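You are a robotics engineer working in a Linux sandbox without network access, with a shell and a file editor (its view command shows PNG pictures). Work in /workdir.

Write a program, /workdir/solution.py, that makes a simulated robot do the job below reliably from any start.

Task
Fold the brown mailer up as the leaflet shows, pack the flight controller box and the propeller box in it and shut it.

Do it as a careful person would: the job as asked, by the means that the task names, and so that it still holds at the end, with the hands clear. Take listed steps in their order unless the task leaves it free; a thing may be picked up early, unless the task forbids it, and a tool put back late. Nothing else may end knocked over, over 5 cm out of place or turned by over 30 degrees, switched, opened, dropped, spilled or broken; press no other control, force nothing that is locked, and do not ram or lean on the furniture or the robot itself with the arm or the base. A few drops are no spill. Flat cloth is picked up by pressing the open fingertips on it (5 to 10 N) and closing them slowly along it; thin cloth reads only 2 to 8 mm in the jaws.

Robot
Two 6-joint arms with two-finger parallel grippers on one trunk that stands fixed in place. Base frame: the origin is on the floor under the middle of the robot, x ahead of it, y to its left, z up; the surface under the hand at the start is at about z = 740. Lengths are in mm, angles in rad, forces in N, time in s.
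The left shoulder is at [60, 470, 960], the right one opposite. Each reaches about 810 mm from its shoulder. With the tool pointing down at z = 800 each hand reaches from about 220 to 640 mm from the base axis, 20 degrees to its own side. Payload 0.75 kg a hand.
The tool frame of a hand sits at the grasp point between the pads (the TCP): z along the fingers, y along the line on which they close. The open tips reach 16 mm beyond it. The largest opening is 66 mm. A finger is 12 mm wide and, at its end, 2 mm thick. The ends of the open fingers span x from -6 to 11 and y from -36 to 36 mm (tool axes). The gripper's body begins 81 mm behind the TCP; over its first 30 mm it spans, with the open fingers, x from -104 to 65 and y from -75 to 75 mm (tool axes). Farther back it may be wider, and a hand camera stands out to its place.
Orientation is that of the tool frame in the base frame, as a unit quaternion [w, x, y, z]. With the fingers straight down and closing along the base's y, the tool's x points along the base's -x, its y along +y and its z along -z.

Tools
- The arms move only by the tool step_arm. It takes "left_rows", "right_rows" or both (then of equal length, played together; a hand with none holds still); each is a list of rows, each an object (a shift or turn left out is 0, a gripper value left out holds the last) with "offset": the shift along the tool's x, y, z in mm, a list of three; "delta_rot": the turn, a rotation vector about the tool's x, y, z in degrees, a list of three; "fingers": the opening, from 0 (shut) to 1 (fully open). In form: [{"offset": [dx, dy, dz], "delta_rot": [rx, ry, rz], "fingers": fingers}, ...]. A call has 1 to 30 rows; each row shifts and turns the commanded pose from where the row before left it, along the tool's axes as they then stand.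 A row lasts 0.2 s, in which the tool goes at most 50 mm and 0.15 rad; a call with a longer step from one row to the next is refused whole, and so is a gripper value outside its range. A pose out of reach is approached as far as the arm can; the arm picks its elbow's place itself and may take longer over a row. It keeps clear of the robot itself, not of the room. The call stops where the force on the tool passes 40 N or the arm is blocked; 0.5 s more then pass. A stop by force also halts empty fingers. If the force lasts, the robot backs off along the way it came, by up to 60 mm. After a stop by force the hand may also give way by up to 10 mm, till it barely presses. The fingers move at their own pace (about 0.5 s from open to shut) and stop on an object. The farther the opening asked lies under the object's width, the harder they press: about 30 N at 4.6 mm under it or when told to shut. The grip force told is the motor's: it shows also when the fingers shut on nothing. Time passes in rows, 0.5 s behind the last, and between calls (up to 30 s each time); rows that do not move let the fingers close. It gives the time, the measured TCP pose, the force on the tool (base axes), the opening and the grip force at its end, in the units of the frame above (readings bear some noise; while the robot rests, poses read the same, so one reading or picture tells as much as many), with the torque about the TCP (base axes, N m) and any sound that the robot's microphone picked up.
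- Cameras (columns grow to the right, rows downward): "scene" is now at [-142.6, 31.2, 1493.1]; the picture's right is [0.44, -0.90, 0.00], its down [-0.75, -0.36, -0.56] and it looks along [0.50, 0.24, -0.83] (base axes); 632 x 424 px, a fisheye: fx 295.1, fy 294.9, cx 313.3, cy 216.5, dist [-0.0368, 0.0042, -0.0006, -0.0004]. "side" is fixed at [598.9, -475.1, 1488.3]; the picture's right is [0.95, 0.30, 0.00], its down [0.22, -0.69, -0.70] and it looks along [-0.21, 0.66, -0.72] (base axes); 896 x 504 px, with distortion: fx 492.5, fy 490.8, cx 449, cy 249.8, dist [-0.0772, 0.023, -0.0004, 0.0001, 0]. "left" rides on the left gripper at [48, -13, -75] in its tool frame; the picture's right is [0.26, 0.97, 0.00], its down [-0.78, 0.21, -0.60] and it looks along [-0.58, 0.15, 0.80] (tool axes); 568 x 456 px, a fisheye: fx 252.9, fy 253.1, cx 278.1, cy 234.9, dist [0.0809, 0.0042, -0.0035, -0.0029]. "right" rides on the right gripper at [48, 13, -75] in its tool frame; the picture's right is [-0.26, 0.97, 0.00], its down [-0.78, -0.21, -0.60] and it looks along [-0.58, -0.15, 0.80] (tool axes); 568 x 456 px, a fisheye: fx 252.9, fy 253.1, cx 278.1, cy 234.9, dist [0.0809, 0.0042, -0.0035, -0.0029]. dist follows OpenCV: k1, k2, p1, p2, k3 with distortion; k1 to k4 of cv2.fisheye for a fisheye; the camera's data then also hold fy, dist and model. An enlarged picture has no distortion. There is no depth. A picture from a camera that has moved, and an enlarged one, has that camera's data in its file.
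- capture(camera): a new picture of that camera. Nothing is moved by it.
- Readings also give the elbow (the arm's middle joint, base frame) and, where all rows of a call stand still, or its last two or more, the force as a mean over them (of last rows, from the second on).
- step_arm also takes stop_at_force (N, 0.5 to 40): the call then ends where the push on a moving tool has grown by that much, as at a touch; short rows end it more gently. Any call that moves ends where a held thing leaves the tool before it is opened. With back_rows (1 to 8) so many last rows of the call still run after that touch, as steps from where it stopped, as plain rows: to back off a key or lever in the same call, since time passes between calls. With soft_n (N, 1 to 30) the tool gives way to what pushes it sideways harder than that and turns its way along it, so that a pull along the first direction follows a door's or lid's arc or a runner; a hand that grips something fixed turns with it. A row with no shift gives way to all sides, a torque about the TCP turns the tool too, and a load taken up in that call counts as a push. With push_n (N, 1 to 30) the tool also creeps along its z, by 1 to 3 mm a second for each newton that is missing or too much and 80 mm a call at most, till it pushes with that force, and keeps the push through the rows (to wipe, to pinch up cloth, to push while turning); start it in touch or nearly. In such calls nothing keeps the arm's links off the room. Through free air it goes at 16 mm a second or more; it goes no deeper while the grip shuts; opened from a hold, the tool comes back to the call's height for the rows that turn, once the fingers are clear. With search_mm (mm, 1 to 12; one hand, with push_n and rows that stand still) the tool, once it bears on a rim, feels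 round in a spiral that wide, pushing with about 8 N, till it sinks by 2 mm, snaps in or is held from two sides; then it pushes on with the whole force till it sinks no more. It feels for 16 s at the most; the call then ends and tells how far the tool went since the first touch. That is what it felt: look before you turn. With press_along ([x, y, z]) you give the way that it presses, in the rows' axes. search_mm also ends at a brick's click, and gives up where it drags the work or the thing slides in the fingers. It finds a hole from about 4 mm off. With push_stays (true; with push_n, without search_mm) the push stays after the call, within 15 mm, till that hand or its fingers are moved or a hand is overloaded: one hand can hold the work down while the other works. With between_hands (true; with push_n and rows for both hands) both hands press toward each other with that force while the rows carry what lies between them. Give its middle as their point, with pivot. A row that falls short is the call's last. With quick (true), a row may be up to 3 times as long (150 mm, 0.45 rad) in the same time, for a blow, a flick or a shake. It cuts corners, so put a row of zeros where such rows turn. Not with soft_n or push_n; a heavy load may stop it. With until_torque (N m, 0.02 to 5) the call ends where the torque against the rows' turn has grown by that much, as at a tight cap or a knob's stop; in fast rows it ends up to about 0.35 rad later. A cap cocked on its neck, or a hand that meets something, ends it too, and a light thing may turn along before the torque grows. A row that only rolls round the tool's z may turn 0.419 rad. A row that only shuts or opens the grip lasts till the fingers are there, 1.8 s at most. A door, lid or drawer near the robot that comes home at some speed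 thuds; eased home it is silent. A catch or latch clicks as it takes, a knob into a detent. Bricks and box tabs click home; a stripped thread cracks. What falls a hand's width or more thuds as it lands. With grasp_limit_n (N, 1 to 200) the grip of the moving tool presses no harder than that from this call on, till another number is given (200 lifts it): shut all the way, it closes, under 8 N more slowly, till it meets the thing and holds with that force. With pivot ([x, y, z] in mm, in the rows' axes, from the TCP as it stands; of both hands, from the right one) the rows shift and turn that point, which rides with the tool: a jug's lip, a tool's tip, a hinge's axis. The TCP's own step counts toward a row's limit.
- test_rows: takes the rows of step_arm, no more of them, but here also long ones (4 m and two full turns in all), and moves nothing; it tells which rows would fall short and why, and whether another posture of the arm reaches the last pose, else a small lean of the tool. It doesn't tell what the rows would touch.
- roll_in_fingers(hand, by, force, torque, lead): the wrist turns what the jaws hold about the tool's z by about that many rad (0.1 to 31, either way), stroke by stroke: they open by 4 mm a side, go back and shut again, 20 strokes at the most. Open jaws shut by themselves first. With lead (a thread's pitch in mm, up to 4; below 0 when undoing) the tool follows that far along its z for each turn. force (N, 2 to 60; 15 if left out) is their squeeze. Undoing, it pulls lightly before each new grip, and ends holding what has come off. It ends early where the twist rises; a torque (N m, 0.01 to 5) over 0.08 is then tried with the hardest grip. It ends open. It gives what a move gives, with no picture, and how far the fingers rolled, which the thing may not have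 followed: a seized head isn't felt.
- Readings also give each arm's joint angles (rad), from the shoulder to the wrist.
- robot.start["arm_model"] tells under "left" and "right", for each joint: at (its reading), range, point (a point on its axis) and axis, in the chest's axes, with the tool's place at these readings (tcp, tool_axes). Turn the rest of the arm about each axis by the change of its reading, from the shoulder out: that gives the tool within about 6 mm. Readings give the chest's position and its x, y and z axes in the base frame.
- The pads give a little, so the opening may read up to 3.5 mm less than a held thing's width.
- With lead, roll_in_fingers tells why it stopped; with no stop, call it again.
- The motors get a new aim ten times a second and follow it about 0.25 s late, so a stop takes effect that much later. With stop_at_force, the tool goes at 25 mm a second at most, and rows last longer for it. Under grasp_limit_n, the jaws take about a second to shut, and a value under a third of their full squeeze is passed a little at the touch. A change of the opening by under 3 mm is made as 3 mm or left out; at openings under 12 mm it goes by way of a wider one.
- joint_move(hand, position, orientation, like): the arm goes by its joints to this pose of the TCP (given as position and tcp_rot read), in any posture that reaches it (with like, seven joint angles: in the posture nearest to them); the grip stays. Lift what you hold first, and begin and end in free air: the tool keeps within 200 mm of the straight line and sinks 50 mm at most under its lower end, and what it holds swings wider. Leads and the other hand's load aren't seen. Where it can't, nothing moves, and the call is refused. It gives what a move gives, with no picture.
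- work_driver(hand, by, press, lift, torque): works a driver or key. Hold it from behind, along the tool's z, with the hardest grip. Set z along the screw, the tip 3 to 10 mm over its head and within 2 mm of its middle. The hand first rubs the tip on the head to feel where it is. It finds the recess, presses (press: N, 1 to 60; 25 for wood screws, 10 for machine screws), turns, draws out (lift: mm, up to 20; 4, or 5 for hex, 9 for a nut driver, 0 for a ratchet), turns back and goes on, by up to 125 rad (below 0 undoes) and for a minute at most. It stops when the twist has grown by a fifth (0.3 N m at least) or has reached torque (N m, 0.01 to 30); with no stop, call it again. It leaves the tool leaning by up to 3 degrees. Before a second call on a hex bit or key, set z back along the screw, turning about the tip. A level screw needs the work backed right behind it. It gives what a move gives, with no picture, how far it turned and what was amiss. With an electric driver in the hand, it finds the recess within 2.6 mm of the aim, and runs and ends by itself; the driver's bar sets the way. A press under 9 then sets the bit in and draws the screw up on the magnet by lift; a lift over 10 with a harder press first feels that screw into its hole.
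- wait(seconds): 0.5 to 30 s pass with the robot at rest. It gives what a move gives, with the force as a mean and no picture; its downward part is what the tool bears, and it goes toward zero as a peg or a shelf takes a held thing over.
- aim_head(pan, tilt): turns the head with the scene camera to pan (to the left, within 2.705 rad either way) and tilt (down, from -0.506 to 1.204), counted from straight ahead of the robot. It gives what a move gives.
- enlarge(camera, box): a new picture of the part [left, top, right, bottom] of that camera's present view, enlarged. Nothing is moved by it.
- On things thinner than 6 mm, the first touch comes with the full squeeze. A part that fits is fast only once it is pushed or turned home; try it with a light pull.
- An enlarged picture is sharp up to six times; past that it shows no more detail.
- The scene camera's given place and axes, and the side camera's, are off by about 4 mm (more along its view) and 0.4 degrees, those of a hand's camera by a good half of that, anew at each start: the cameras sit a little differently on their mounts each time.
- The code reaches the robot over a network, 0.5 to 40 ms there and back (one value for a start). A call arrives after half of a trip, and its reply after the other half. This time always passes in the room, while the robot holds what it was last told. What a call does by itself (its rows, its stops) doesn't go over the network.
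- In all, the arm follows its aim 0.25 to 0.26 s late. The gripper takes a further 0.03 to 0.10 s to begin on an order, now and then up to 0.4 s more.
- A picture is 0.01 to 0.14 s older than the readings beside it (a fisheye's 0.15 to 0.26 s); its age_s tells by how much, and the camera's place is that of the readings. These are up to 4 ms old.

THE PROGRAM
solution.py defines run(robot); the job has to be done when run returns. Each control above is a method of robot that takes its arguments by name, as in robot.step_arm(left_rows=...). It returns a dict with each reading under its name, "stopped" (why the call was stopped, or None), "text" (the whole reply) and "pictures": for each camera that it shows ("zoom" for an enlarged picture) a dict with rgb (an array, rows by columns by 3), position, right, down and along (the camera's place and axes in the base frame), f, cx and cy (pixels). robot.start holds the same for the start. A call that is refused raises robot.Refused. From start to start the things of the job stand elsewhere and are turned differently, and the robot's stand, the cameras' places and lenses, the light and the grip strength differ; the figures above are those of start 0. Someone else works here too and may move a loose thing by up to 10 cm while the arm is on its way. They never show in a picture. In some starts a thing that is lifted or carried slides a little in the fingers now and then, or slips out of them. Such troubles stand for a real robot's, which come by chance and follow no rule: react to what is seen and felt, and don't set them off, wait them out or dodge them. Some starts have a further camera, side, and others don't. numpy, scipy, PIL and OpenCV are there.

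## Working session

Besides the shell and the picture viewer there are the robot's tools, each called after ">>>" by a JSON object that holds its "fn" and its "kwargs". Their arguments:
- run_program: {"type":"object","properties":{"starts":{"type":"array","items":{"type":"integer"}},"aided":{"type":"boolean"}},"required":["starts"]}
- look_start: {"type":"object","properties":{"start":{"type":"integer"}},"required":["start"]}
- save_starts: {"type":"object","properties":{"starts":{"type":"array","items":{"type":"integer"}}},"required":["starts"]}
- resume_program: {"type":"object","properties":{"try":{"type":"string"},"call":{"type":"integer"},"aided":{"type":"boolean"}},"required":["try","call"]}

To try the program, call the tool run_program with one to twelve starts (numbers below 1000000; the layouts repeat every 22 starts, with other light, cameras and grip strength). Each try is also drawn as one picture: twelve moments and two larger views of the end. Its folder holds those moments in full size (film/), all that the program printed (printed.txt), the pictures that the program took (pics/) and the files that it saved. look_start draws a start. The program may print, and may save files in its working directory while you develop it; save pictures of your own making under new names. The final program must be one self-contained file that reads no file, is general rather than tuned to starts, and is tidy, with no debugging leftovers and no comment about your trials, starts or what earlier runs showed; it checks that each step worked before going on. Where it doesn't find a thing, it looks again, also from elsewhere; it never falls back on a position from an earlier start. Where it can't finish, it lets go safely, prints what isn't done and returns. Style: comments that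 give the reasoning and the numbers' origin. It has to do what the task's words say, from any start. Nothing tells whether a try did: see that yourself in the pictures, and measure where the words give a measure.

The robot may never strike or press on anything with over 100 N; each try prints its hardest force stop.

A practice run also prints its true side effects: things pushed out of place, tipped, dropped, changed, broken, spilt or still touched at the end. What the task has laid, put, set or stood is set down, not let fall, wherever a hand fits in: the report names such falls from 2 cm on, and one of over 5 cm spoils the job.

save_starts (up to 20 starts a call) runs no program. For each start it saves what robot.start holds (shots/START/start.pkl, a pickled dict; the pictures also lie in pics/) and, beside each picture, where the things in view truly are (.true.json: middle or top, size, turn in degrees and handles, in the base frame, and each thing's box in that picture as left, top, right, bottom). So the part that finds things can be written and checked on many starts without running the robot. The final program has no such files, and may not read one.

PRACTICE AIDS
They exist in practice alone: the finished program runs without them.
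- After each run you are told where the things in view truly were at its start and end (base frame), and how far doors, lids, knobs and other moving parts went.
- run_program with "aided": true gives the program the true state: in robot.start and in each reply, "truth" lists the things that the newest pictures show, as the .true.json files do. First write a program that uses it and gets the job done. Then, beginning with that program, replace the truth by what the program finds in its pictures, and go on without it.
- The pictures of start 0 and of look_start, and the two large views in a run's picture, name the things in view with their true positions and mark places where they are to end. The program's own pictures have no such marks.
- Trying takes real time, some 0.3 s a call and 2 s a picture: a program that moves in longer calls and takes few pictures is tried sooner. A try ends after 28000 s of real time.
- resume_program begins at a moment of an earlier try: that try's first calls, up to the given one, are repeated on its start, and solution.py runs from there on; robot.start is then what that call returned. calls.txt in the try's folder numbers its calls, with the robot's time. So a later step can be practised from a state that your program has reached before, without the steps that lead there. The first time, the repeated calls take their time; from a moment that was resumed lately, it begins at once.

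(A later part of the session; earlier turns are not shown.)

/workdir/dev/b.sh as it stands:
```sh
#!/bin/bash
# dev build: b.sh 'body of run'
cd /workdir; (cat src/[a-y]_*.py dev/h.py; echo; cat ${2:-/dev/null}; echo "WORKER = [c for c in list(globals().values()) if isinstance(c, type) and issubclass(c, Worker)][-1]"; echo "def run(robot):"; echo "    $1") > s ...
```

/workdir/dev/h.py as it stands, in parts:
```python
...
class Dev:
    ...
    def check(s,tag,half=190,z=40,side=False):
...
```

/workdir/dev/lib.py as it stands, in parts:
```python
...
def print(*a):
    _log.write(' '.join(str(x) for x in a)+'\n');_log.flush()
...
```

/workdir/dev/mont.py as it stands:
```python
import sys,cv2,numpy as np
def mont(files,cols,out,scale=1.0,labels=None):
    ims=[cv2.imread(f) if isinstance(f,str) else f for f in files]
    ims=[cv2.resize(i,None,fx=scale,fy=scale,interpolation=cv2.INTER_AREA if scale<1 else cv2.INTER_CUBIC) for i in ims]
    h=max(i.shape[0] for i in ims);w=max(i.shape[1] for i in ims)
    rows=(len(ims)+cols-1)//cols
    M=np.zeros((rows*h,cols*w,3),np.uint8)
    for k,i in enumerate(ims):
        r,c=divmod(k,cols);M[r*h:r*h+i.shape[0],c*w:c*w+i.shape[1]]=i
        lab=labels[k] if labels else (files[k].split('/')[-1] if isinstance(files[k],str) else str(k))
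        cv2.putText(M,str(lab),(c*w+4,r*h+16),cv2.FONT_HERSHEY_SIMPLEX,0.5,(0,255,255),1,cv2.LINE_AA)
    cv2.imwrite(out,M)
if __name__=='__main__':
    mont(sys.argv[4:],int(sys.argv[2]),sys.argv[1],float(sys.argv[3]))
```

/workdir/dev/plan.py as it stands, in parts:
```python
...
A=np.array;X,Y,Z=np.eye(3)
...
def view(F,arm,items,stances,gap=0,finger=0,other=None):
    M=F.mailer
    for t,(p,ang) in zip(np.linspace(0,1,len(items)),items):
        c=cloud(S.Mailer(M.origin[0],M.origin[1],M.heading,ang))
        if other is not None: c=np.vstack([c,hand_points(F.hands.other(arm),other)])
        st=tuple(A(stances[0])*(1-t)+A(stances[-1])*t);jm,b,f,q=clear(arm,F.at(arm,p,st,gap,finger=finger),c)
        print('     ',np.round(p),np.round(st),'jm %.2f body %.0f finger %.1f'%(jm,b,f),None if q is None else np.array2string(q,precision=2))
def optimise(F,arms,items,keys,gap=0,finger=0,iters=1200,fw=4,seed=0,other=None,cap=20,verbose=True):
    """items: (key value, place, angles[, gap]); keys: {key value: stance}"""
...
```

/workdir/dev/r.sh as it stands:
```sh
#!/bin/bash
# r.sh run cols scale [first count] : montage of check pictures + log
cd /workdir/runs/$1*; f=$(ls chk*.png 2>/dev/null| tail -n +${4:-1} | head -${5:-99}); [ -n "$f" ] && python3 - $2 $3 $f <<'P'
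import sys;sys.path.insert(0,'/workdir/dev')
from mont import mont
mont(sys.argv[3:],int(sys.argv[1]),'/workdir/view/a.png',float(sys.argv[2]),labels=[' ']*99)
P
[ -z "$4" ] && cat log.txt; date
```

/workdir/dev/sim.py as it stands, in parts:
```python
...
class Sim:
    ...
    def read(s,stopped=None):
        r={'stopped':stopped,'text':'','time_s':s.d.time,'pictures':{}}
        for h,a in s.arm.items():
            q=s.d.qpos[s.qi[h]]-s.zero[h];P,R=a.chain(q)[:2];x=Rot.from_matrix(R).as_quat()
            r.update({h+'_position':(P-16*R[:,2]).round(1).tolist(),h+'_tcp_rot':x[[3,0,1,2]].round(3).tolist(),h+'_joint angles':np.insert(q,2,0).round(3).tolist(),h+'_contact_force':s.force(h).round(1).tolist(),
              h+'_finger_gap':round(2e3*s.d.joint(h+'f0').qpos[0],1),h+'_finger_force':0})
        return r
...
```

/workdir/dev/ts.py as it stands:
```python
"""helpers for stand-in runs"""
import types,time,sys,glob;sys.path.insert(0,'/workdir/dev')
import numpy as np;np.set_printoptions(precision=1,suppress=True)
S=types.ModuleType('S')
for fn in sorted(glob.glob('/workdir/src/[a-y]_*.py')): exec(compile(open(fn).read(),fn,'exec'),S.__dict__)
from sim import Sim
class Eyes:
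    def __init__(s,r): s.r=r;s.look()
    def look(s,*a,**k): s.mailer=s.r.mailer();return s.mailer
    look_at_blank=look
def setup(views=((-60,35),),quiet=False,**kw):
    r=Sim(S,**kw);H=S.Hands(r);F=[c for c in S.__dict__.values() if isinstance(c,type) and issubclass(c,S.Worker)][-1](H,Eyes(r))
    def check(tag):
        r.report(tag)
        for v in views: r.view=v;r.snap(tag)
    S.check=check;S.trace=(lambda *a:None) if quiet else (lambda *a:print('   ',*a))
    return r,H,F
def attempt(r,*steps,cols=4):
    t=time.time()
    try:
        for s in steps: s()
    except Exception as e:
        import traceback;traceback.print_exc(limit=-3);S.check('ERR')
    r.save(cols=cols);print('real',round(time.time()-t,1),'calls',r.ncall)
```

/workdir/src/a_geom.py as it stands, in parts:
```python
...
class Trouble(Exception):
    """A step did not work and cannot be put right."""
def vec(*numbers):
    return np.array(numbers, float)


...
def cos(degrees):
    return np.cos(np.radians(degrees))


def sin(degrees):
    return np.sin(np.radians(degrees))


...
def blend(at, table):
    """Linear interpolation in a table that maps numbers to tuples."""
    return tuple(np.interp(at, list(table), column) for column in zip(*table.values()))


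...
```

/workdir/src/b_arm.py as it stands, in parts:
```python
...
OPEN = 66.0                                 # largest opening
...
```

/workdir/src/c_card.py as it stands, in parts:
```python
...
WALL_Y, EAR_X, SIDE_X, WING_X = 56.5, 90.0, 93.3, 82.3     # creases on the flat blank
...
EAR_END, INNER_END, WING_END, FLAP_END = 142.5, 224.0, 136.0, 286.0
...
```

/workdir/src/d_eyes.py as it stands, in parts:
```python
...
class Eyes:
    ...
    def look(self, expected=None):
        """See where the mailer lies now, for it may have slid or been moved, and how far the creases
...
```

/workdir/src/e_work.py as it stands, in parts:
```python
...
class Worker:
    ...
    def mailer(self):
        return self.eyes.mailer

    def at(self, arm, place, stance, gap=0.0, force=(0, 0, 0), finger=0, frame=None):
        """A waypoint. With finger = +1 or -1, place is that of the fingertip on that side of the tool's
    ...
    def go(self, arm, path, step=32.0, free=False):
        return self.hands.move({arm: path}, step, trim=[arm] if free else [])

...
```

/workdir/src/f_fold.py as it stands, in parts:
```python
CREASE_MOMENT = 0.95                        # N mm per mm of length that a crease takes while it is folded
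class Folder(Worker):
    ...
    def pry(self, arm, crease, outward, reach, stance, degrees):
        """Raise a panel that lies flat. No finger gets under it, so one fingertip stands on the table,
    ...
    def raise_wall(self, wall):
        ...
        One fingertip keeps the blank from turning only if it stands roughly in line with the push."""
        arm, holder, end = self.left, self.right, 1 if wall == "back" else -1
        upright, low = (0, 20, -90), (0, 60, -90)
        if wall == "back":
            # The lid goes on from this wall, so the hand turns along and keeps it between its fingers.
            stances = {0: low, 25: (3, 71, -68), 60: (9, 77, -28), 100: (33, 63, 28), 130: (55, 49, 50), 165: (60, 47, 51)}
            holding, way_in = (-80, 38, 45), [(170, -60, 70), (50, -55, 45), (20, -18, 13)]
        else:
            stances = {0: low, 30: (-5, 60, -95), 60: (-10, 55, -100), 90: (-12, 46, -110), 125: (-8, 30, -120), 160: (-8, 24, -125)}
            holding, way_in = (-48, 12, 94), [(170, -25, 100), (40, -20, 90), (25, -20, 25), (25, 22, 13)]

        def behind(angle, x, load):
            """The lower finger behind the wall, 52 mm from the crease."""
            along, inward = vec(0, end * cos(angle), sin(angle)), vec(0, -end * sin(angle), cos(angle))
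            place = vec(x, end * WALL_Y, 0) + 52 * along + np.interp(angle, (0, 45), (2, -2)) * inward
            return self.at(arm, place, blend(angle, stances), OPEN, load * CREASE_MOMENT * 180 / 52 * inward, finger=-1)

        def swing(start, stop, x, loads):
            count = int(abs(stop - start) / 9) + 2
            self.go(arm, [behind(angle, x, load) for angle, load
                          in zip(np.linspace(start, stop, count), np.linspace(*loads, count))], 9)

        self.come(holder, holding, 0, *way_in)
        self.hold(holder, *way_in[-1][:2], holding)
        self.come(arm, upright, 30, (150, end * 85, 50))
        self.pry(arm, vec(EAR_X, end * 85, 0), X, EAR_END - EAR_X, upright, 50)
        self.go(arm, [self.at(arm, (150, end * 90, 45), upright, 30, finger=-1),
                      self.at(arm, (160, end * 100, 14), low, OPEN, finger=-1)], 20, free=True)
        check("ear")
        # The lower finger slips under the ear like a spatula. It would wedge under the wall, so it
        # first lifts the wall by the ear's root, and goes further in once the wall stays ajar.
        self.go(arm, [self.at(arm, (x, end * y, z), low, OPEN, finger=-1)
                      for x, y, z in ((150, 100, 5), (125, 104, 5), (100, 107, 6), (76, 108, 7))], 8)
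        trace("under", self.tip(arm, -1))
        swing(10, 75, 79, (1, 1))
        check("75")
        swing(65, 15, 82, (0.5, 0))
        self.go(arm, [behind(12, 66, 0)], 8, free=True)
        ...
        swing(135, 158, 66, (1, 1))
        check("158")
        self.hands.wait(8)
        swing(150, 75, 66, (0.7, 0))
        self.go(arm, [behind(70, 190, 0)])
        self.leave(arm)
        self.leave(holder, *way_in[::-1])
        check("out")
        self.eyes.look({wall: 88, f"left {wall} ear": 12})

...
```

View /workdir/view/a.png

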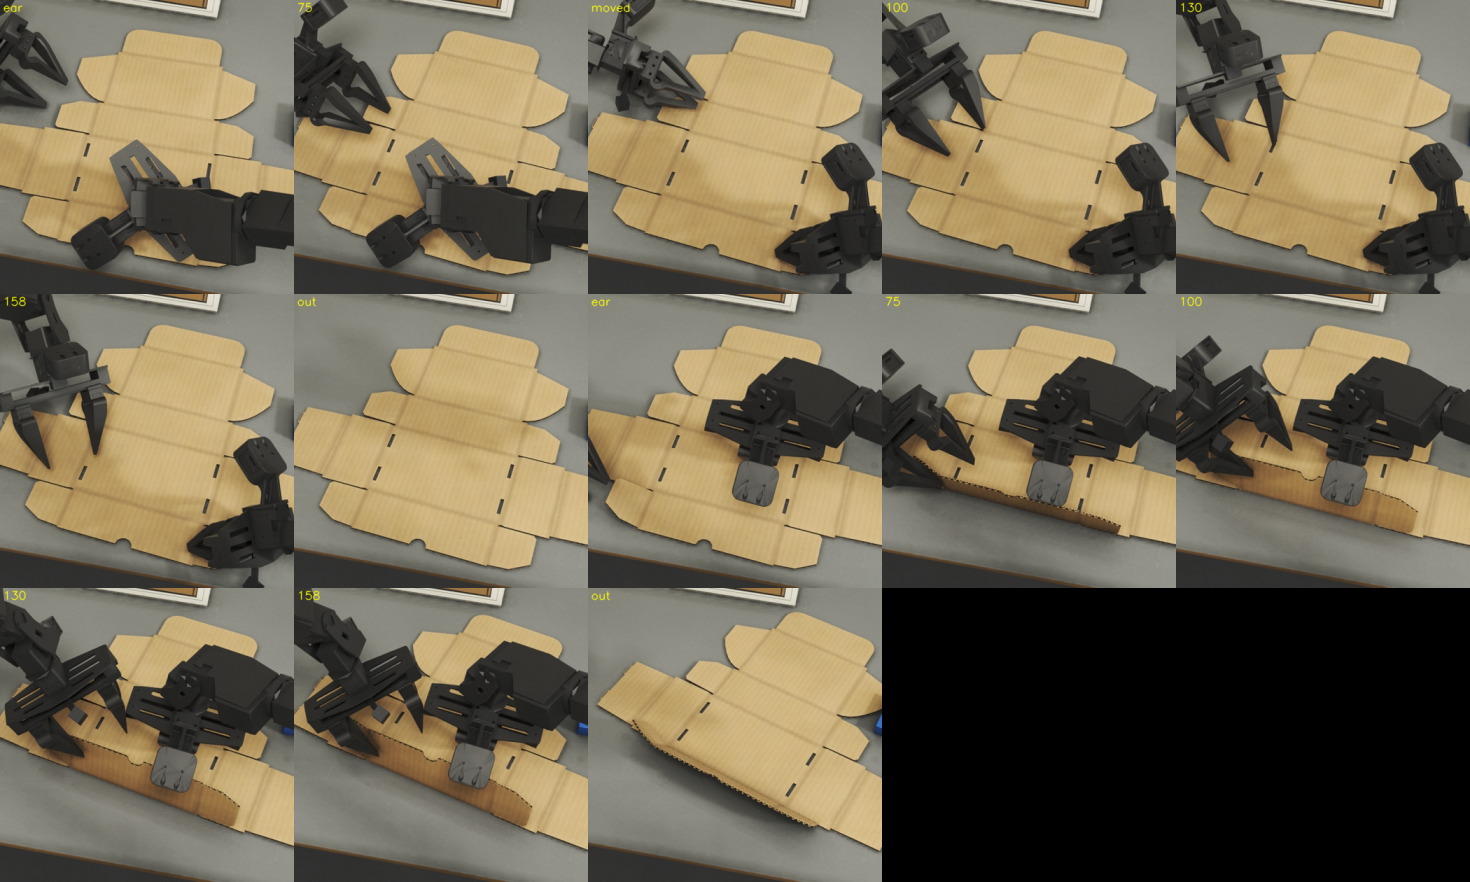

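```bash
cd /workdir/dev; cat > p3.py <<'E'
from plan import *
r,H,F=setup(pose=(372,90,-90))
L,R=H.left,H.right
sp=(30,26)
it=[(0,A([170,-25,100]),{'back':92}),(0,A([60,-20,90]),{'back':92}),(0,A([30,-20,30]),{'back':92}),(0,A([*sp,13]),{'back':72})]+[(0,A([*sp,3]),{'back':72,'front':a}) for a in (135,145,157)]
print('holder');view(F,R,[(i[1],i[2]) for i in it],[(-20,28,85)])
def beh(a,gap,x=66,end=-1):
    al=A([0,end*S.cos(a),S.sin(a)]);n=A([0,-end*S.sin(a),S.cos(a)])
    return (a,A([x,end*56.5,0])+52*al-3*n,{'back':85,'front':a,'left front ear':20},gap)
for gaps in ({60:66,100:40,130:0},{60:66,100:66,130:30}):
  it=[beh(a,np.interp(a,list(gaps),list(gaps.values()))) for a in (45,60,75,90,100,115,130,145,158)]
  optimise(F,[L],it,{30:(-5,60,-95),60:(-10,55,-100),90:(-12,46,-110),125:(-8,30,-120),160:(-8,24,-125)},finger=-1,other=((*sp,3),(-20,28,85)),iters=700)
E
timeout 550 python3 p3.py
```

```text
holder
      [170 -25 100] [-20.  28.  85.] jm 0.33 body 82 finger 65.3 [ 0.86  0.34  1.92  0.39  0.45 -2.51]
      [ 60 -20  90] [-20.  28.  85.] jm 0.45 body 24 finger 51.9 [ 1.    0.61  1.49  0.19  0.57 -2.18]
      [ 30 -20  30] [-20.  28.  85.] jm 0.39 body 22 finger 42.3 [ 1.04  0.79  1.37  0.18  0.51 -2.15]
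      [30 26 13] [-20.  28.  85.] jm 0.45 body 9 finger 18.0 [ 0.96  0.9   1.21  0.23  0.57 -2.26]
      [30 26  3] [-20.  28.  85.] jm 0.43 body 5 finger -2.3 [ 0.96  0.92  1.2   0.23  0.55 -2.26]
      [30 26  3] [-20.  28.  85.] jm 0.43 body 5 finger -3.2 [ 0.96  0.92  1.2   0.23  0.55 -2.26]
      [30 26  3] [-20.  28.  85.] jm 0.43 body 5 finger -0.3 [ 0.96  0.92  1.2   0.23  0.55 -2.26]
cost 0.17 {30: (-24, 67, -139), 60: (-22, 56, -175), 90: (-23, 57, -166), 125: (-24, 51, -155), 160: (-25, 48, -146)}
   45 [ 66 -95  35] [ -23   61 -157] | l jm0.36 b20 f4 q3 2.6 q5 -0.7
   60 [ 66 -85  44] [ -22   56 -175] | l jm0.48 b21 f4 q3 2.5 q5 -0.3
   75 [ 66 -73  49] [ -23   56 -171] | l jm0.50 b28 f5 q3 2.5 q5 -0.4
   90 [ 66 -60  52] [ -23   57 -166] | l jm0.52 b33 f6 q3 2.5 q5 -0.5
   100 [ 66 -50  52] [ -23   55 -163] | l jm0.54 b39 f5 q3 2.5 q5 -0.5
   115 [ 66 -37  48] [ -24   53 -158] | l jm0.54 b42 f5 q3 2.4 q5 -0.5
   130 [ 66 -25  42] [ -24   50 -154] | l jm0.51 b39 f3 q3 2.4 q5 -0.6
   145 [ 66 -16  32] [ -25   49 -150] | l jm0.48 b31 f5 q3 2.4 q5 -0.7
   158 [66 -9 22] [ -25   48 -147] | l jm0.47 b22 f5 q3 2.4 q5 -0.8
cost 0.17 {30: (-16, 67, -138), 60: (-22, 58, -160), 90: (-22, 59, -157), 125: (-25, 56, -160), 160: (-26, 51, -161)}
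   45 [ 66 -95  35] [ -19   62 -149] | l jm0.48 b23 f3 q3 2.5 q5 -0.8
   60 [ 66 -85  44] [ -22   58 -160] | l jm0.47 b33 f5 q3 2.5 q5 -0.6
   75 [ 66 -73  49] [ -22   58 -159] | l jm0.52 b40 f4 q3 2.5 q5 -0.6
   90 [ 66 -60  52] [ -22   59 -157] | l jm0.56 b44 f4 q3 2.4 q5 -0.6
   100 [ 66 -50  52] [ -23   58 -158] | l jm0.58 b45 f4 q3 2.4 q5 -0.6
   115 [ 66 -37  48] [ -24   57 -159] | l jm0.56 b38 f5 q3 2.4 q5 -0.6
   130 [ 66 -25  42] [ -25   56 -160] | l jm0.54 b29 f6 q3 2.5 q5 -0.6
   145 [ 66 -16  32] [ -25   53 -160] | l jm0.56 b26 f6 q3 2.4 q5 -0.5
   158 [66 -9 22] [ -26   51 -161] | l jm0.53 b20 f5 q3 2.4 q5 -0.5
```

```bash
cd /workdir/dev; cat > p3.py <<'E'
from plan import *
r,H,F=setup(pose=(372,90,-90))
L,R=H.left,H.right
def beh(a,gap,x=66,end=-1):
    al=A([0,end*S.cos(a),S.sin(a)]);n=A([0,-end*S.sin(a),S.cos(a)])
    return (a,A([x,end*56.5,0])+52*al-3*n,{'back':78,'front':a,'left front ear':20},gap)
it=[beh(a,np.interp(a,(100,130),(66,30))) for a in (15,30,45,60,75,90,100,115,130,145,158)]
optimise(F,[L],it,{0:(0,60,-90),30:(-12,64,-125),60:(-22,58,-158),125:(-25,56,-160),160:(-26,51,-161)},finger=-1,other=((25,22,3),(-48,12,94)),iters=0)
E
timeout 550 python3 p3.py; cd ..; python3 - <<'E'
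s=open('src/f_fold.py').read()
s=s.replace('''{0: low, 30: (-5, 60, -95), 60: (-10, 55, -100), 90: (-12, 46, -110), 125: (-8, 30, -120), 160: (-8, 24, -125)}''','''{0: low, 30: (-12, 64, -125), 60: (-22, 58, -158), 125: (-25, 56, -160), 160: (-26, 51, -161)}''')
s=s.replace('''            return self.at(arm, place, blend(angle, stances), OPEN, load * CREASE_MOMENT * 180 / 52 * inward, finger=-1)''','''            gap = OPEN if wall == "back" else np.interp(angle, (100, 130), (OPEN, 30))
            return self.at(arm, place, blend(angle, stances), gap, load * CREASE_MOMENT * 180 / 52 * inward, finger=-1)''')
s=s.replace('''        self.pry(arm, vec(EAR_X, end * 85, 0), X, EAR_END - EAR_X, upright, 50)
        self.go(arm, [self.at(arm, (150, end * 90, 45), upright, 30, finger=-1),
                      self.at(arm, (160, end * 100, 14), low, OPEN, finger=-1)], 20, free=True)
        check("ear")
''','''        ear = f"left {wall} ear"
        for _ in range(5):
            self.pry(arm, vec(EAR_X, end * 85, 0), X, EAR_END - EAR_X, upright, 50)
            self.go(arm, [self.at(arm, (175, end * 90, 45), upright, 30, finger=-1)], 20, free=True)
            check("ear")
            self.eyes.look({ear: 15})
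            if self.mailer.angles[ear] > 10:
                break
        else:
            raise Trouble(f"the {wall} wall cannot be pried off the table")
        self.go(arm, [self.at(arm, (160, end * 100, 14), low, OPEN, finger=-1)], 20, free=True)
''')
s=s.replace('self.eyes.look({wall: 88, f"left {wall} ear": 12})','self.eyes.look({wall: 88, ear: 12})')
open('src/f_fold.py','w').write(s)
E
dev/b.sh "Dev(robot,900,'/workdir/runs/025_start7/st_align.pkl').do('fold_back_wall','fold_front_wall')"
```

```text
cost 20.08 {0: (0, 60, -90), 30: (-12, 64, -125), 60: (-22, 58, -158), 125: (-25, 56, -160), 160: (-26, 51, -161)}
   15 [  66 -108   11] [  -6   62 -108] | l jm0.59 b8 f-6 q3 2.3 q5 -1.3
   30 [  66 -103   23] [ -12   64 -125] | l jm0.55 b16 f-1 q3 2.4 q5 -1.1
   45 [ 66 -95  35] [ -17   61 -142] | l jm0.53 b32 f1 q3 2.5 q5 -0.9
   60 [ 66 -85  44] [ -22   58 -158] | l jm0.46 b35 f4 q3 2.5 q5 -0.6
   75 [ 66 -73  49] [ -23   58 -158] | l jm0.50 b42 f4 q3 2.5 q5 -0.6
   90 [ 66 -60  52] [ -23   57 -159] | l jm0.54 b46 f4 q3 2.5 q5 -0.6
   100 [ 66 -50  52] [ -24   57 -159] | l jm0.56 b47 f5 q3 2.4 q5 -0.5
   115 [ 66 -37  48] [ -25   56 -160] | l jm0.55 b40 f5 q3 2.5 q5 -0.6
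   130 [ 66 -25  42] [ -25   55 -160] | l jm0.53 b30 f6 q3 2.5 q5 -0.6
   145 [ 66 -16  32] [ -26   53 -161] | l jm0.55 b26 f6 q3 2.4 q5 -0.5
   158 [66 -9 22] [ -26   51 -161] | l jm0.52 b21 f5 q3 2.4 q5 -0.5
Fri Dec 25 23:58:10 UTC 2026
```

```bash
cd /workdir; dev/b.sh "Dev(robot,1500).do('survey','align','fold_back_wall','fold_front_wall')"
```

```text
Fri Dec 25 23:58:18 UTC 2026
```

>>> {"fn": "run_program", "kwargs": {"starts": [7,22], "aided": true}}

```text
start 7: the program ran to its end; ended at 257 s after 140 calls; force stops 0; side effects: none; picture: runs/032_start7/film.png
truly, at the start (base frame, mm): brown mailer middle [339.0, 153.0, 741.0], turned -92.0 degrees; flight controller box middle [507.0, -133.0, 749.0], turned 0.0 degrees; brown mailer inside top [343.0, 153.0, 743.0], turned -92.0 degrees; propeller box middle [360.0, 479.0, 749.0], turned 1.0 degrees; brown mailer right wall top middle [333.0, -7.0, 741.0], turned to 0.0 degrees (shut 90.0, open 0.0); brown mailer right inner wall middle [331.0, -41.0, 741.0], turned to 0.0 degrees (shut 90.0, open 0.0); brown mailer right outer wall middle [334.0, 28.0, 741.0], turned to -0.0 degrees (shut 90.0, open 0.0); brown mailer left inner wall middle [347.0, 347.0, 741.0], turned to 0.0 degrees (shut 90.0, open 0.0); brown mailer right back ear middle [421.0, 35.0, 741.0], turned to 0.0 degrees (shut 90.0, open 0.0); brown mailer left wall top middle [346.0, 313.0, 741.0], turned to 0.0 degrees (shut 90.0, open 0.0); brown mailer right front ear middle [248.0, 42.0, 741.0], turned to -0.0 degrees (shut 90.0, open 0.0); brown mailer left outer wall middle [344.0, 278.0, 741.0], turned to -0.0 degrees (shut 90.0, open 0.0); brown mailer left back ear middle [431.0, 264.0, 741.0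], turned to 0.0 degrees (shut 90.0, open 0.0); brown mailer right lid wing middle [510.0, 41.0, 741.0], turned to 0.0 degrees (shut 90.0, open 0.0); brown mailer left front ear middle [257.0, 272.0, 741.0], turned to -0.0 degrees (shut 90.0, open 0.0); brown mailer back wall middle [427.0, 150.0, 741.0], turned to -0.0 degrees (shut 90.0, open 0.0)
truly, at the end (base frame, mm): brown mailer middle [380.0, 83.0, 741.0], turned -94.0 degrees; flight controller box middle [507.0, -133.0, 749.0], turned 0.0 degrees; brown mailer inside top [384.0, 83.0, 743.0], turned -94.0 degrees; propeller box middle [360.0, 479.0, 749.0], turned 1.0 degrees; brown mailer left inner wall middle [394.0, 277.0, 742.0], turned to 0.1 degrees (shut 90.0, open 0.0); brown mailer right inner wall middle [367.0, -110.0, 742.0], turned to 0.0 degrees (shut 90.0, open 0.0); brown mailer right lid wing middle [457.0, -27.0, 857.0], turned to 0.1 degrees (shut 90.0, open 0.0); brown mailer right wall top middle [369.0, -76.0, 742.0], turned to 1.2 degrees (shut 90.0, open 0.0); brown mailer left wall top middle [391.0, 243.0, 742.0], turned to 0.5 degrees (shut 90.0, open 0.0); small white pack middle [378.0, -243.0, 749.0], turned -86.0 degrees; brown mailer left front ear middle [328.0, 202.0, 771.0], turned to -2.5 degrees (shut 90.0, open 0.0); brown mailer right back ear middle [436.0, -36.0, 771.0], turned to -0.9 degrees (shut 90.0, open 0.0); brown mailer right front ear middle [309.0, -27.0, 771.0], turned to -9.7 degrees (shut 90.0, open 0.0); brown mailer right outer wall middle [372.0, -41.0, 742.0], turned to 0.1 degrees (shut 90.0, open 0.0); small blue pack middle [298.0, -243.0, 749.0], turned -88.0 degrees; brown mailer left outer wall middle [389.0, 208.0, 741.0], turned to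 -0.0 degrees (shut 90.0, open 0.0)
truly, parts that move: brown mailer right wall top turns from 90 (shut) to 0 (open) degrees: 0 at the start, 0 to 1.2 on the way, 1.2 at the end; brown mailer right inner wall turns from 90 (shut) to 0 (open) degrees: 0 at the start, 0 to 0.1 on the way, 0 at the end; brown mailer right outer wall turns from 90 (shut) to 0 (open) degrees: -0 at the start, -0 to 1.6 on the way, 0.1 at the end; brown mailer left inner wall turns from 90 (shut) to 0 (open) degrees: 0 at the start, -0.1 to 0.1 on the way, 0.1 at the end; brown mailer right back ear turns from 90 (shut) to 0 (open) degrees: 0 at the start, -1 to 0.1 on the way, -0.9 at the end; brown mailer left wall top turns from 90 (shut) to 0 (open) degrees: 0 at the start, 0 to 5.6 on the way, 0.5 at the end; brown mailer right front ear turns from 90 (shut) to 0 (open) degrees: -0 at the start, -23.2 to 1.3 on the way, -9.7 at the end; brown mailer left outer wall turns from 90 (shut) to 0 (open) degrees: -0 at the start, -6.7 to 0.6 on the way, -0 at the end

start 22: the program ran to its end; ended at 129 s after 70 calls; force stops 0; side effects: none; picture: runs/032_start22/film.png
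truly, at the start (base frame, mm): brown mailer middle [330.0, 68.0, 741.0], turned -88.0 degrees; flight controller box middle [538.0, -115.0, 749.0], turned 69.0 degrees; brown mailer inside top [334.0, 69.0, 743.0], turned -88.0 degrees; propeller box middle [361.0, 431.0, 749.0], turned -167.0 degrees; brown mailer right outer wall middle [335.0, -56.0, 741.0], turned to -0.0 degrees (shut 90.0, open 0.0); brown mailer right wall top middle [336.0, -91.0, 741.0], turned to 0.0 degrees (shut 90.0, open 0.0); brown mailer right inner wall middle [338.0, -126.0, 741.0], turned to 0.0 degrees (shut 90.0, open 0.0); brown mailer right back ear middle [421.0, -43.0, 741.0], turned to 0.0 degrees (shut 90.0, open 0.0); brown mailer right front ear middle [248.0, -50.0, 741.0], turned to -0.0 degrees (shut 90.0, open 0.0); brown mailer back wall middle [418.0, 72.0, 741.0], turned to -0.0 degrees (shut 90.0, open 0.0); brown mailer front wall middle [242.0, 65.0, 741.0], turned to -0.0 degrees (shut 90.0, open 0.0); brown mailer right lid wing middle [509.0, -29.0, 741.0], turned to 0.0 degrees (shut 90.0, open 0.0); small white pack middle [378.0, -243.0, 749.0], turned -86.0 degrees; small blue pack middle [298.0, -243.0, 749.0], turned -88.0 degrees; brown mailer left inner wall middle [321.0, 262.0, 741.0], turned to 0.0 degrees (shut 90.0, open 0.0); brown mailer left wall top middle [323.0, 228.0, 741.0], turned to 0.0 degrees (shut 90.0, open 0.0)
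truly, at the end (base frame, mm): brown mailer middle [364.0, 82.0, 741.0], turned -90.0 degrees; flight controller box middle [538.0, -115.0, 749.0], turned 69.0 degrees; brown mailer inside top [368.0, 82.0, 743.0], turned -90.0 degrees; propeller box middle [361.0, 431.0, 749.0], turned -167.0 degrees; brown mailer right front ear middle [278.0, -34.0, 742.0], turned to 0.0 degrees (shut 90.0, open 0.0); brown mailer left back ear middle [437.0, 196.0, 767.0], turned to 17.0 degrees (shut 90.0, open 0.0); brown mailer left lid wing middle [508.0, 188.0, 820.0], turned to 0.0 degrees (shut 90.0, open 0.0); brown mailer back wall middle [444.0, 82.0, 763.0], turned to 41.9 degrees (shut 90.0, open 0.0); brown mailer lid middle [508.0, 83.0, 820.0], turned to -0.3 degrees (shut 90.0, open 0.0); brown mailer right outer wall middle [365.0, -43.0, 742.0], turned to 0.0 degrees (shut 90.0, open 0.0); brown mailer right wall top middle [365.0, -78.0, 742.0], turned to 0.5 degrees (shut 90.0, open 0.0); brown mailer front wall middle [276.0, 81.0, 742.0], turned to 0.3 degrees (shut 90.0, open 0.0); brown mailer left outer wall middle [363.0, 207.0, 742.0], turned to 0.1 degrees (shut 90.0, open 0.0); brown mailer right inner wall middle [365.0, -112.0, 742.0], turned to -0.0 degrees (shut 90.0, open 0.0); brown mailer left wall top middle [363.0, 242.0, 742.0], turned to 0.3 degrees (shut 90.0, open 0.0); brown mailer tuck flap middle [570.0, 83.0, 875.0], turned to -0.0 degrees (shut 90.0, open 0.0)
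truly, parts that move: brown mailer right outer wall turns from 90 (shut) to 0 (open) degrees: -0 at the start, -0 to 0.5 on the way, 0 at the end; brown mailer right wall top turns from 90 (shut) to 0 (open) degrees: 0 at the start, 0 to 0.6 on the way, 0.5 at the end; brown mailer right inner wall turns from 90 (shut) to 0 (open) degrees: 0 at the start, 0 to 0 on the way, -0 at the end; brown mailer right back ear turns from 90 (shut) to 0 (open) degrees: 0 at the start, 0 to 0.1 on the way, 0.1 at the end; brown mailer right front ear turns from 90 (shut) to 0 (open) degrees: -0 at the start, -0 to -0 on the way, 0 at the end; brown mailer back wall turns from 90 (shut) to 0 (open) degrees: -0 at the start, -0 to 97.8 on the way, 41.9 at the end; brown mailer front wall turns from 90 (shut) to 0 (open) degrees: -0 at the start, -0 to 0.3 on the way, 0.3 at the end; brown mailer right lid wing turns from 90 (shut) to 0 (open) degrees: 0 at the start, 0 to 0 on the way, 0 at the end
```

```bash
cd /workdir; dev/r.sh 032_start22 5 0.7; dev/r.sh 032_start7 5 0.7
```

```text
calibrate 0.81 [331.5  67.9 740. ] -87.39 [  8.4   4.5  -7.  -20.2  -3.8 -45.9] [-12.5  -3.3   9.9  25.5 -20.8 -48.5]
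== stage survey call 32 t50 real 59
look 0.77 [331.8  67.8] -87.36 {'front': 1, 'back': 0, 'lid': 1, 'flap': -1, 'left front ear': 0, 'left back ear': 0, 'left outer': 0, 'left top': -1, 'left inner': 0, 'left wing': 0, 'right front ear': -1, 'right back ear': 0, 'right outer': 0, 'right top': 0, 'right inner': -1, 'right wing': 0}
align [40.2 22.2  0. ] -2.64
lag [array([ 0.4, 10.4, -0. ]), array([-7.3, -7.9, -0. ])]
look 0.78 [369.8  83.4] -90.41 {'front': 1, 'back': 0, 'lid': 0, 'flap': 0, 'left front ear': 0, 'left back ear': 0, 'left outer': 0, 'left top': -1, 'left inner': 1, 'left wing': 0, 'right front ear': 0, 'right back ear': 0, 'right outer': 0, 'right top': -1, 'right inner': 0, 'right wing': 0}
align [2.2 6.6 0. ] 0.41
== stage align call 44 t72 real 88
hold [ 22.1 -16.9   4.5]
edge 0.22 [139.6  84.    0.5]
[ear] M[368.0, 82.0, 741.0] y-91.0 t0 LBE=15  | l [160 91 50] e[0 0 0] F[-1 4 -2] g30 | r [ 24 -17  5] e[ 2 -0 0] F[-3 2 22] g0
look 0.83 [369.2  81.4] -91.2 {'front': 1, 'back': 0, 'lid': 0, 'flap': 0, 'left front ear': 0, 'left back ear': 15, 'left outer': 0, 'left top': -1, 'left inner': 1, 'left wing': 0, 'right front ear': 0, 'right back ear': 0, 'right outer': 0, 'right top': 0, 'right inner': 1, 'right wing': 0}
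under [ 88.8 111.9   1.7]
[75] M[368.0, 81.0, 741.0] y-92.0 t0 LBE=17 back=71  | l [89 45 62] e[ 5 3 -1] F[ 2 4 -4] g66 | r [ 23 -17  5] e[ 2 -1 0] F[-2 1 23] g0
  SHORT call 68 ["right hand out of reach, approached as far as the arm can: row 27 (row 27: the arm would meet the robot's body; short by 4.0 mm and 0.0 rad)"]
  SHORT call 69 ["right hand out of reach, approached as far as the arm can: row 7 (row 7: the arm would meet the robot's body; short by 5.0 mm and 0.0 rad)"]
hold [ 108.3 -108.4   13.1]
Traceback (most recent call last):
  File "solution.py", line 1031, in do
    (getattr(s.F,f) if isinstance(f,str) else f)();s.stage(f if isinstance(f,str) else f.__name__)
    ~~~~~~~~~~~~~~~~~~~~~~~~~~~~~~~~~~~~~~~~~~~~^^
  File "solution.py", line 904, in fold_back_wall
    self.raise_wall("back")
    ~~~~~~~~~~~~~~~^^^^^^^^
  File "solution.py", line 889, in raise_wall
    self.hold(holder, 72, -105, holding)
    ~~~~~~~~~^^^^^^^^^^^^^^^^^^^^^^^^^^^
  File "solution.py", line 801, in hold
    raise Trouble("the holding hand did not come down on the card")
<run_path>.Trouble: the holding hand did not come down on the card

[ERR] M[364.0, 82.0, 741.0] y-90.0 t0 LBE=17 back=42  | l [58 89 55] e[-1 1 -0] F[ 1 -2 2] g66 | r [ 108 -108  13] e[36 -3 9] F[ 3 -1 2] g0
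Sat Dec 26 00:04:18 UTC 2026
calibrate 0.79 [337.7 159.7 740. ] -92.28 [ -9.2  -4.6   8.5  -4.2   5.2 -23.7] [-16.6  -5.6   3.6  79.2 -11.2 -95.6]
== stage survey call 32 t51 real 55
look 0.76 [337.8 159.7] -92.28 {'front': 1, 'back': 0, 'lid': 1, 'flap': 0, 'left front ear': 0, 'left back ear': 0, 'left outer': 0, 'left top': -1, 'left inner': 0, 'left wing': 0, 'right front ear': 1, 'right back ear': -1, 'right outer': -1, 'right top': 0, 'right inner': 0, 'right wing': 0}
align [ 34.2 -69.7   0. ] 2.28
lag [array([-6.4, -1.2, -0. ]), array([ -3.2, -41.7,  -0. ])]
look 0.81 [372.4 101.2] -89.11 {'front': 0, 'back': 0, 'lid': 1, 'flap': 0, 'left front ear': 0, 'left back ear': 0, 'left outer': 0, 'left top': 0, 'left inner': 1, 'left wing': 0, 'right front ear': 0, 'right back ear': 0, 'right outer': -1, 'right top': 1, 'right inner': 1, 'right wing': 0}
align [ -0.4 -11.2   0. ] -0.89
lag [array([-8.4, -0. , -0. ]), array([ -9.3, -17.6,  -0. ])]
look 0.81 [375.7  91.2] -89.76 {'front': 1, 'back': 0, 'lid': 0, 'flap': -1, 'left front ear': 0, 'left back ear': 0, 'left outer': 0, 'left top': 0, 'left inner': 1, 'left wing': 0, 'right front ear': 0, 'right back ear': 0, 'right outer': 0, 'right top': 1, 'right inner': 2, 'right wing': 0}
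align [-3.7 -1.2  0. ] -0.24
== stage align call 54 t93 real 104
hold [ 21.2 -20.5   1.9]
edge 0.65 [141.3  83.    1.7]
[ear] M[379.0, 87.0, 741.0] y-91.0 t0   | l [161 90 49] e[0 0 0] F[-2 3 -2] g30 | r [ 23 -21  2] e[ 2 -0 0] F[-1 1 22] g0
look 0.8 [377.2  93.2] -91.06 {'front': 1, 'back': 0, 'lid': 0, 'flap': -1, 'left front ear': 0, 'left back ear': 0, 'left outer': 0, 'left top': 0, 'left inner': 1, 'left wing': 0, 'right front ear': 0, 'right back ear': 0, 'right outer': 0, 'right top': 0, 'right inner': 1, 'right wing': 0}
edge 0.91 [139.2  82.7   1.4]
[ear] M[380.0, 86.0, 741.0] y-92.0 t0 LBE=3  | l [160 89 48] e[0 0 0] F[-1 5 -2] g30 | r [ 26 -21  2] e[ 2 0 -0] F[-1 1 23] g0
look 0.82 [378.1  92.3] -91.85 {'front': 1, 'back': 0, 'lid': 0, 'flap': -1, 'left front ear': 0, 'left back ear': 3, 'left outer': 0, 'left top': -1, 'left inner': 1, 'left wing': 0, 'right front ear': 0, 'right back ear': 0, 'right outer': 0, 'right top': 0, 'right inner': 1, 'right wing': 0}
edge 0.78 [139.9  82.8   1.6]
[ear] M[380.0, 85.0, 741.0] y-92.0 t0 LBE=20  | l [161 92 49] e[0 0 0] F[-2 4 -3] g30 | r [ 26 -22  2] e[ 3 0 -0] F[ 1 1 24] g0
look 0.83 [378.5  91.6] -92.3 {'front': 1, 'back': 0, 'lid': 1, 'flap': 0, 'left front ear': 0, 'left back ear': 20, 'left outer': 0, 'left top': -1, 'left inner': 2, 'left wing': 0, 'right front ear': 0, 'right back ear': 0, 'right outer': 0, 'right top': 0, 'right inner': 2, 'right wing': 0}
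under [ 89.9 113.9   3.3]
[75] M[380.0, 85.0, 741.0] y-92.0 t0 LBE=21 back=70  | l [88 45 62] e[ 4 3 -1] F[ 0 5 -4] g66 | r [ 25 -23  2] e[ 3 -0 -0] F[-1 1 24] g0
  SHORT call 93 ["right hand out of reach, approached as far as the arm can: row 2 (row 2: the arm would meet the robot's body; short by 4.0 mm and 0.0 rad)"]
hold [  72.2 -103.6    7. ]
  SHORT call 94 ["right hand out of reach, approached as far as the arm can: row 1 (row 1: the arm would meet the robot's body; short by 6.0 mm and 0.017 rad)"]
[moved] M[377.0, 87.0, 742.0] y-91.0 t0 LBE=21 back=42  | l [56 90 52] e[-1 0 -1] F[ 1 -3 0] g66 | r [ 72 -104  7] e[-0 -0 -0] F[ 1 1 11] g0
[100] M[374.0, 91.0, 742.0] y-88.0 t1 LBE=21 back=89  | l [85 21 54] e[ 2 0 -0] F[ 2 -2 4] g66 | r [ 72 -104  7] e[-0 -1 -0] F[ 3 -1 12] g0
[130] M[366.0, 99.0, 741.0] y-84.0 t0 LBE=8 LW=-11 back=99 lid=-2  | l [98 11 44] e[6 7 1] F[4 2 6] g66 | r [ 72 -105  7] e[-1 -2 0] F[ 1 -1 11] g0
[158] M[367.0, 99.0, 741.0] y-84.0 t0 LBE=-15 back=135  | l [96 -7 33] e[4 3 8] F[ 4 -1 17] g66 | r [ 72 -105  7] e[-0 -2 -0] F[ 0 0 10] g0
[out] M[377.0, 86.0, 742.0] y-91.0 t0 LBE=-3  | l [234 -3 119] e[ 0 -1 0] F[-0 3 -3] g66 | r [224 -0 131] e[0 0 0] F[-2 2 -2] g0
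look 0.72 [375.3  92.1] -90.96 {'front': 1, 'back': 80, 'lid': -2, 'flap': 1, 'left front ear': 0, 'left back ear': -3, 'left outer': 0, 'left top': -1, 'left inner': 2, 'left wing': 0, 'right front ear': 1, 'right back ear': 0, 'right outer': 0, 'right top': 0, 'right inner': 1, 'right wing': 0}
== stage fold_back_wall call 108 t192 real 233
hold [28.9 22.5  1.4]
edge 0.99 [139.7 -86.1   1.3]
[ear] M[377.0, 85.0, 741.0] y-91.0 t0 back=78 LFE=17  | l [158 -90 48] e[0 0 0] F[-2 2 -2] g30 | r [29 22 2] e[ 1 -0 0] F[-3 3 22] g0
look 0.67 [374.9  91.7] -90.61 {'front': 1, 'back': 80, 'lid': -2, 'flap': 2, 'left front ear': 16, 'left back ear': -2, 'left outer': 1, 'left top': -2, 'left inner': 2, 'left wing': 0, 'right front ear': 1, 'right back ear': -1, 'right outer': 1, 'right top': -1, 'right inner': 1, 'right wing': 1}
under [  83.1 -107.     3.2]
[75] M[376.0, 85.0, 741.0] y-90.0 t0 LFE=19 back=78 front=72 LBE=-3  | l [ 83 -45 64] e[ 6 0 -5] F[ 2 -4 -9] g66 | r [30 23 1] e[ 1 -0 0] F[-2 2 22] g0
[100] M[377.0, 85.0, 741.0] y-90.0 t0 back=78 LFE=18 front=97 LBE=-3  | l [ 63 -25 70] e[-0 -2 -1] F[ 2 -9 3] g66 | r [30 23 1] e[ 1 -0 0] F[-2 2 21] g0
[130] M[382.0, 85.0, 744.0] y-93.0 t2 LFE=18 back=77 front=115 LO=-7 RO=2 LBE=-3 LT=6  | l [ 59 -19 55] e[-6 -6 5] F[ 7 -13 15] g30 | r [31 27 3] e[2 4 2] F[ 2 1 23] g0
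[158] M[382.0, 85.0, 741.0] y-94.0 t0 LFE=-15 back=77 front=142 RFE=-14 LBE=-3  | l [53 -7 35] e[-12 -10  5] F[ 3 -10 13] g30 | r [31 27 1] e[ 2 4 -0] F[-1 3 20] g0
[out] M[380.0, 83.0, 741.0] y-94.0 t0 LFE=-2 RFE=-10  | l [232  1 119] e[0 1 1] F[ 1 0 -3] g66 | r [232 -1 121] e[0 0 0] F[-5 2 -1] g0
look 0.73 [378.9  89.7] -93.91 {'front': 84, 'back': 78, 'lid': -2, 'flap': 2, 'left front ear': -3, 'left back ear': -2, 'left outer': 0, 'left top': -3, 'left inner': 2, 'left wing': 0, 'right front ear': -10, 'right back ear': -1, 'right outer': 1, 'right top': -1, 'right inner': 1, 'right wing': 0}
== stage fold_front_wall call 140 t257 real 316
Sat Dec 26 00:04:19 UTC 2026
```

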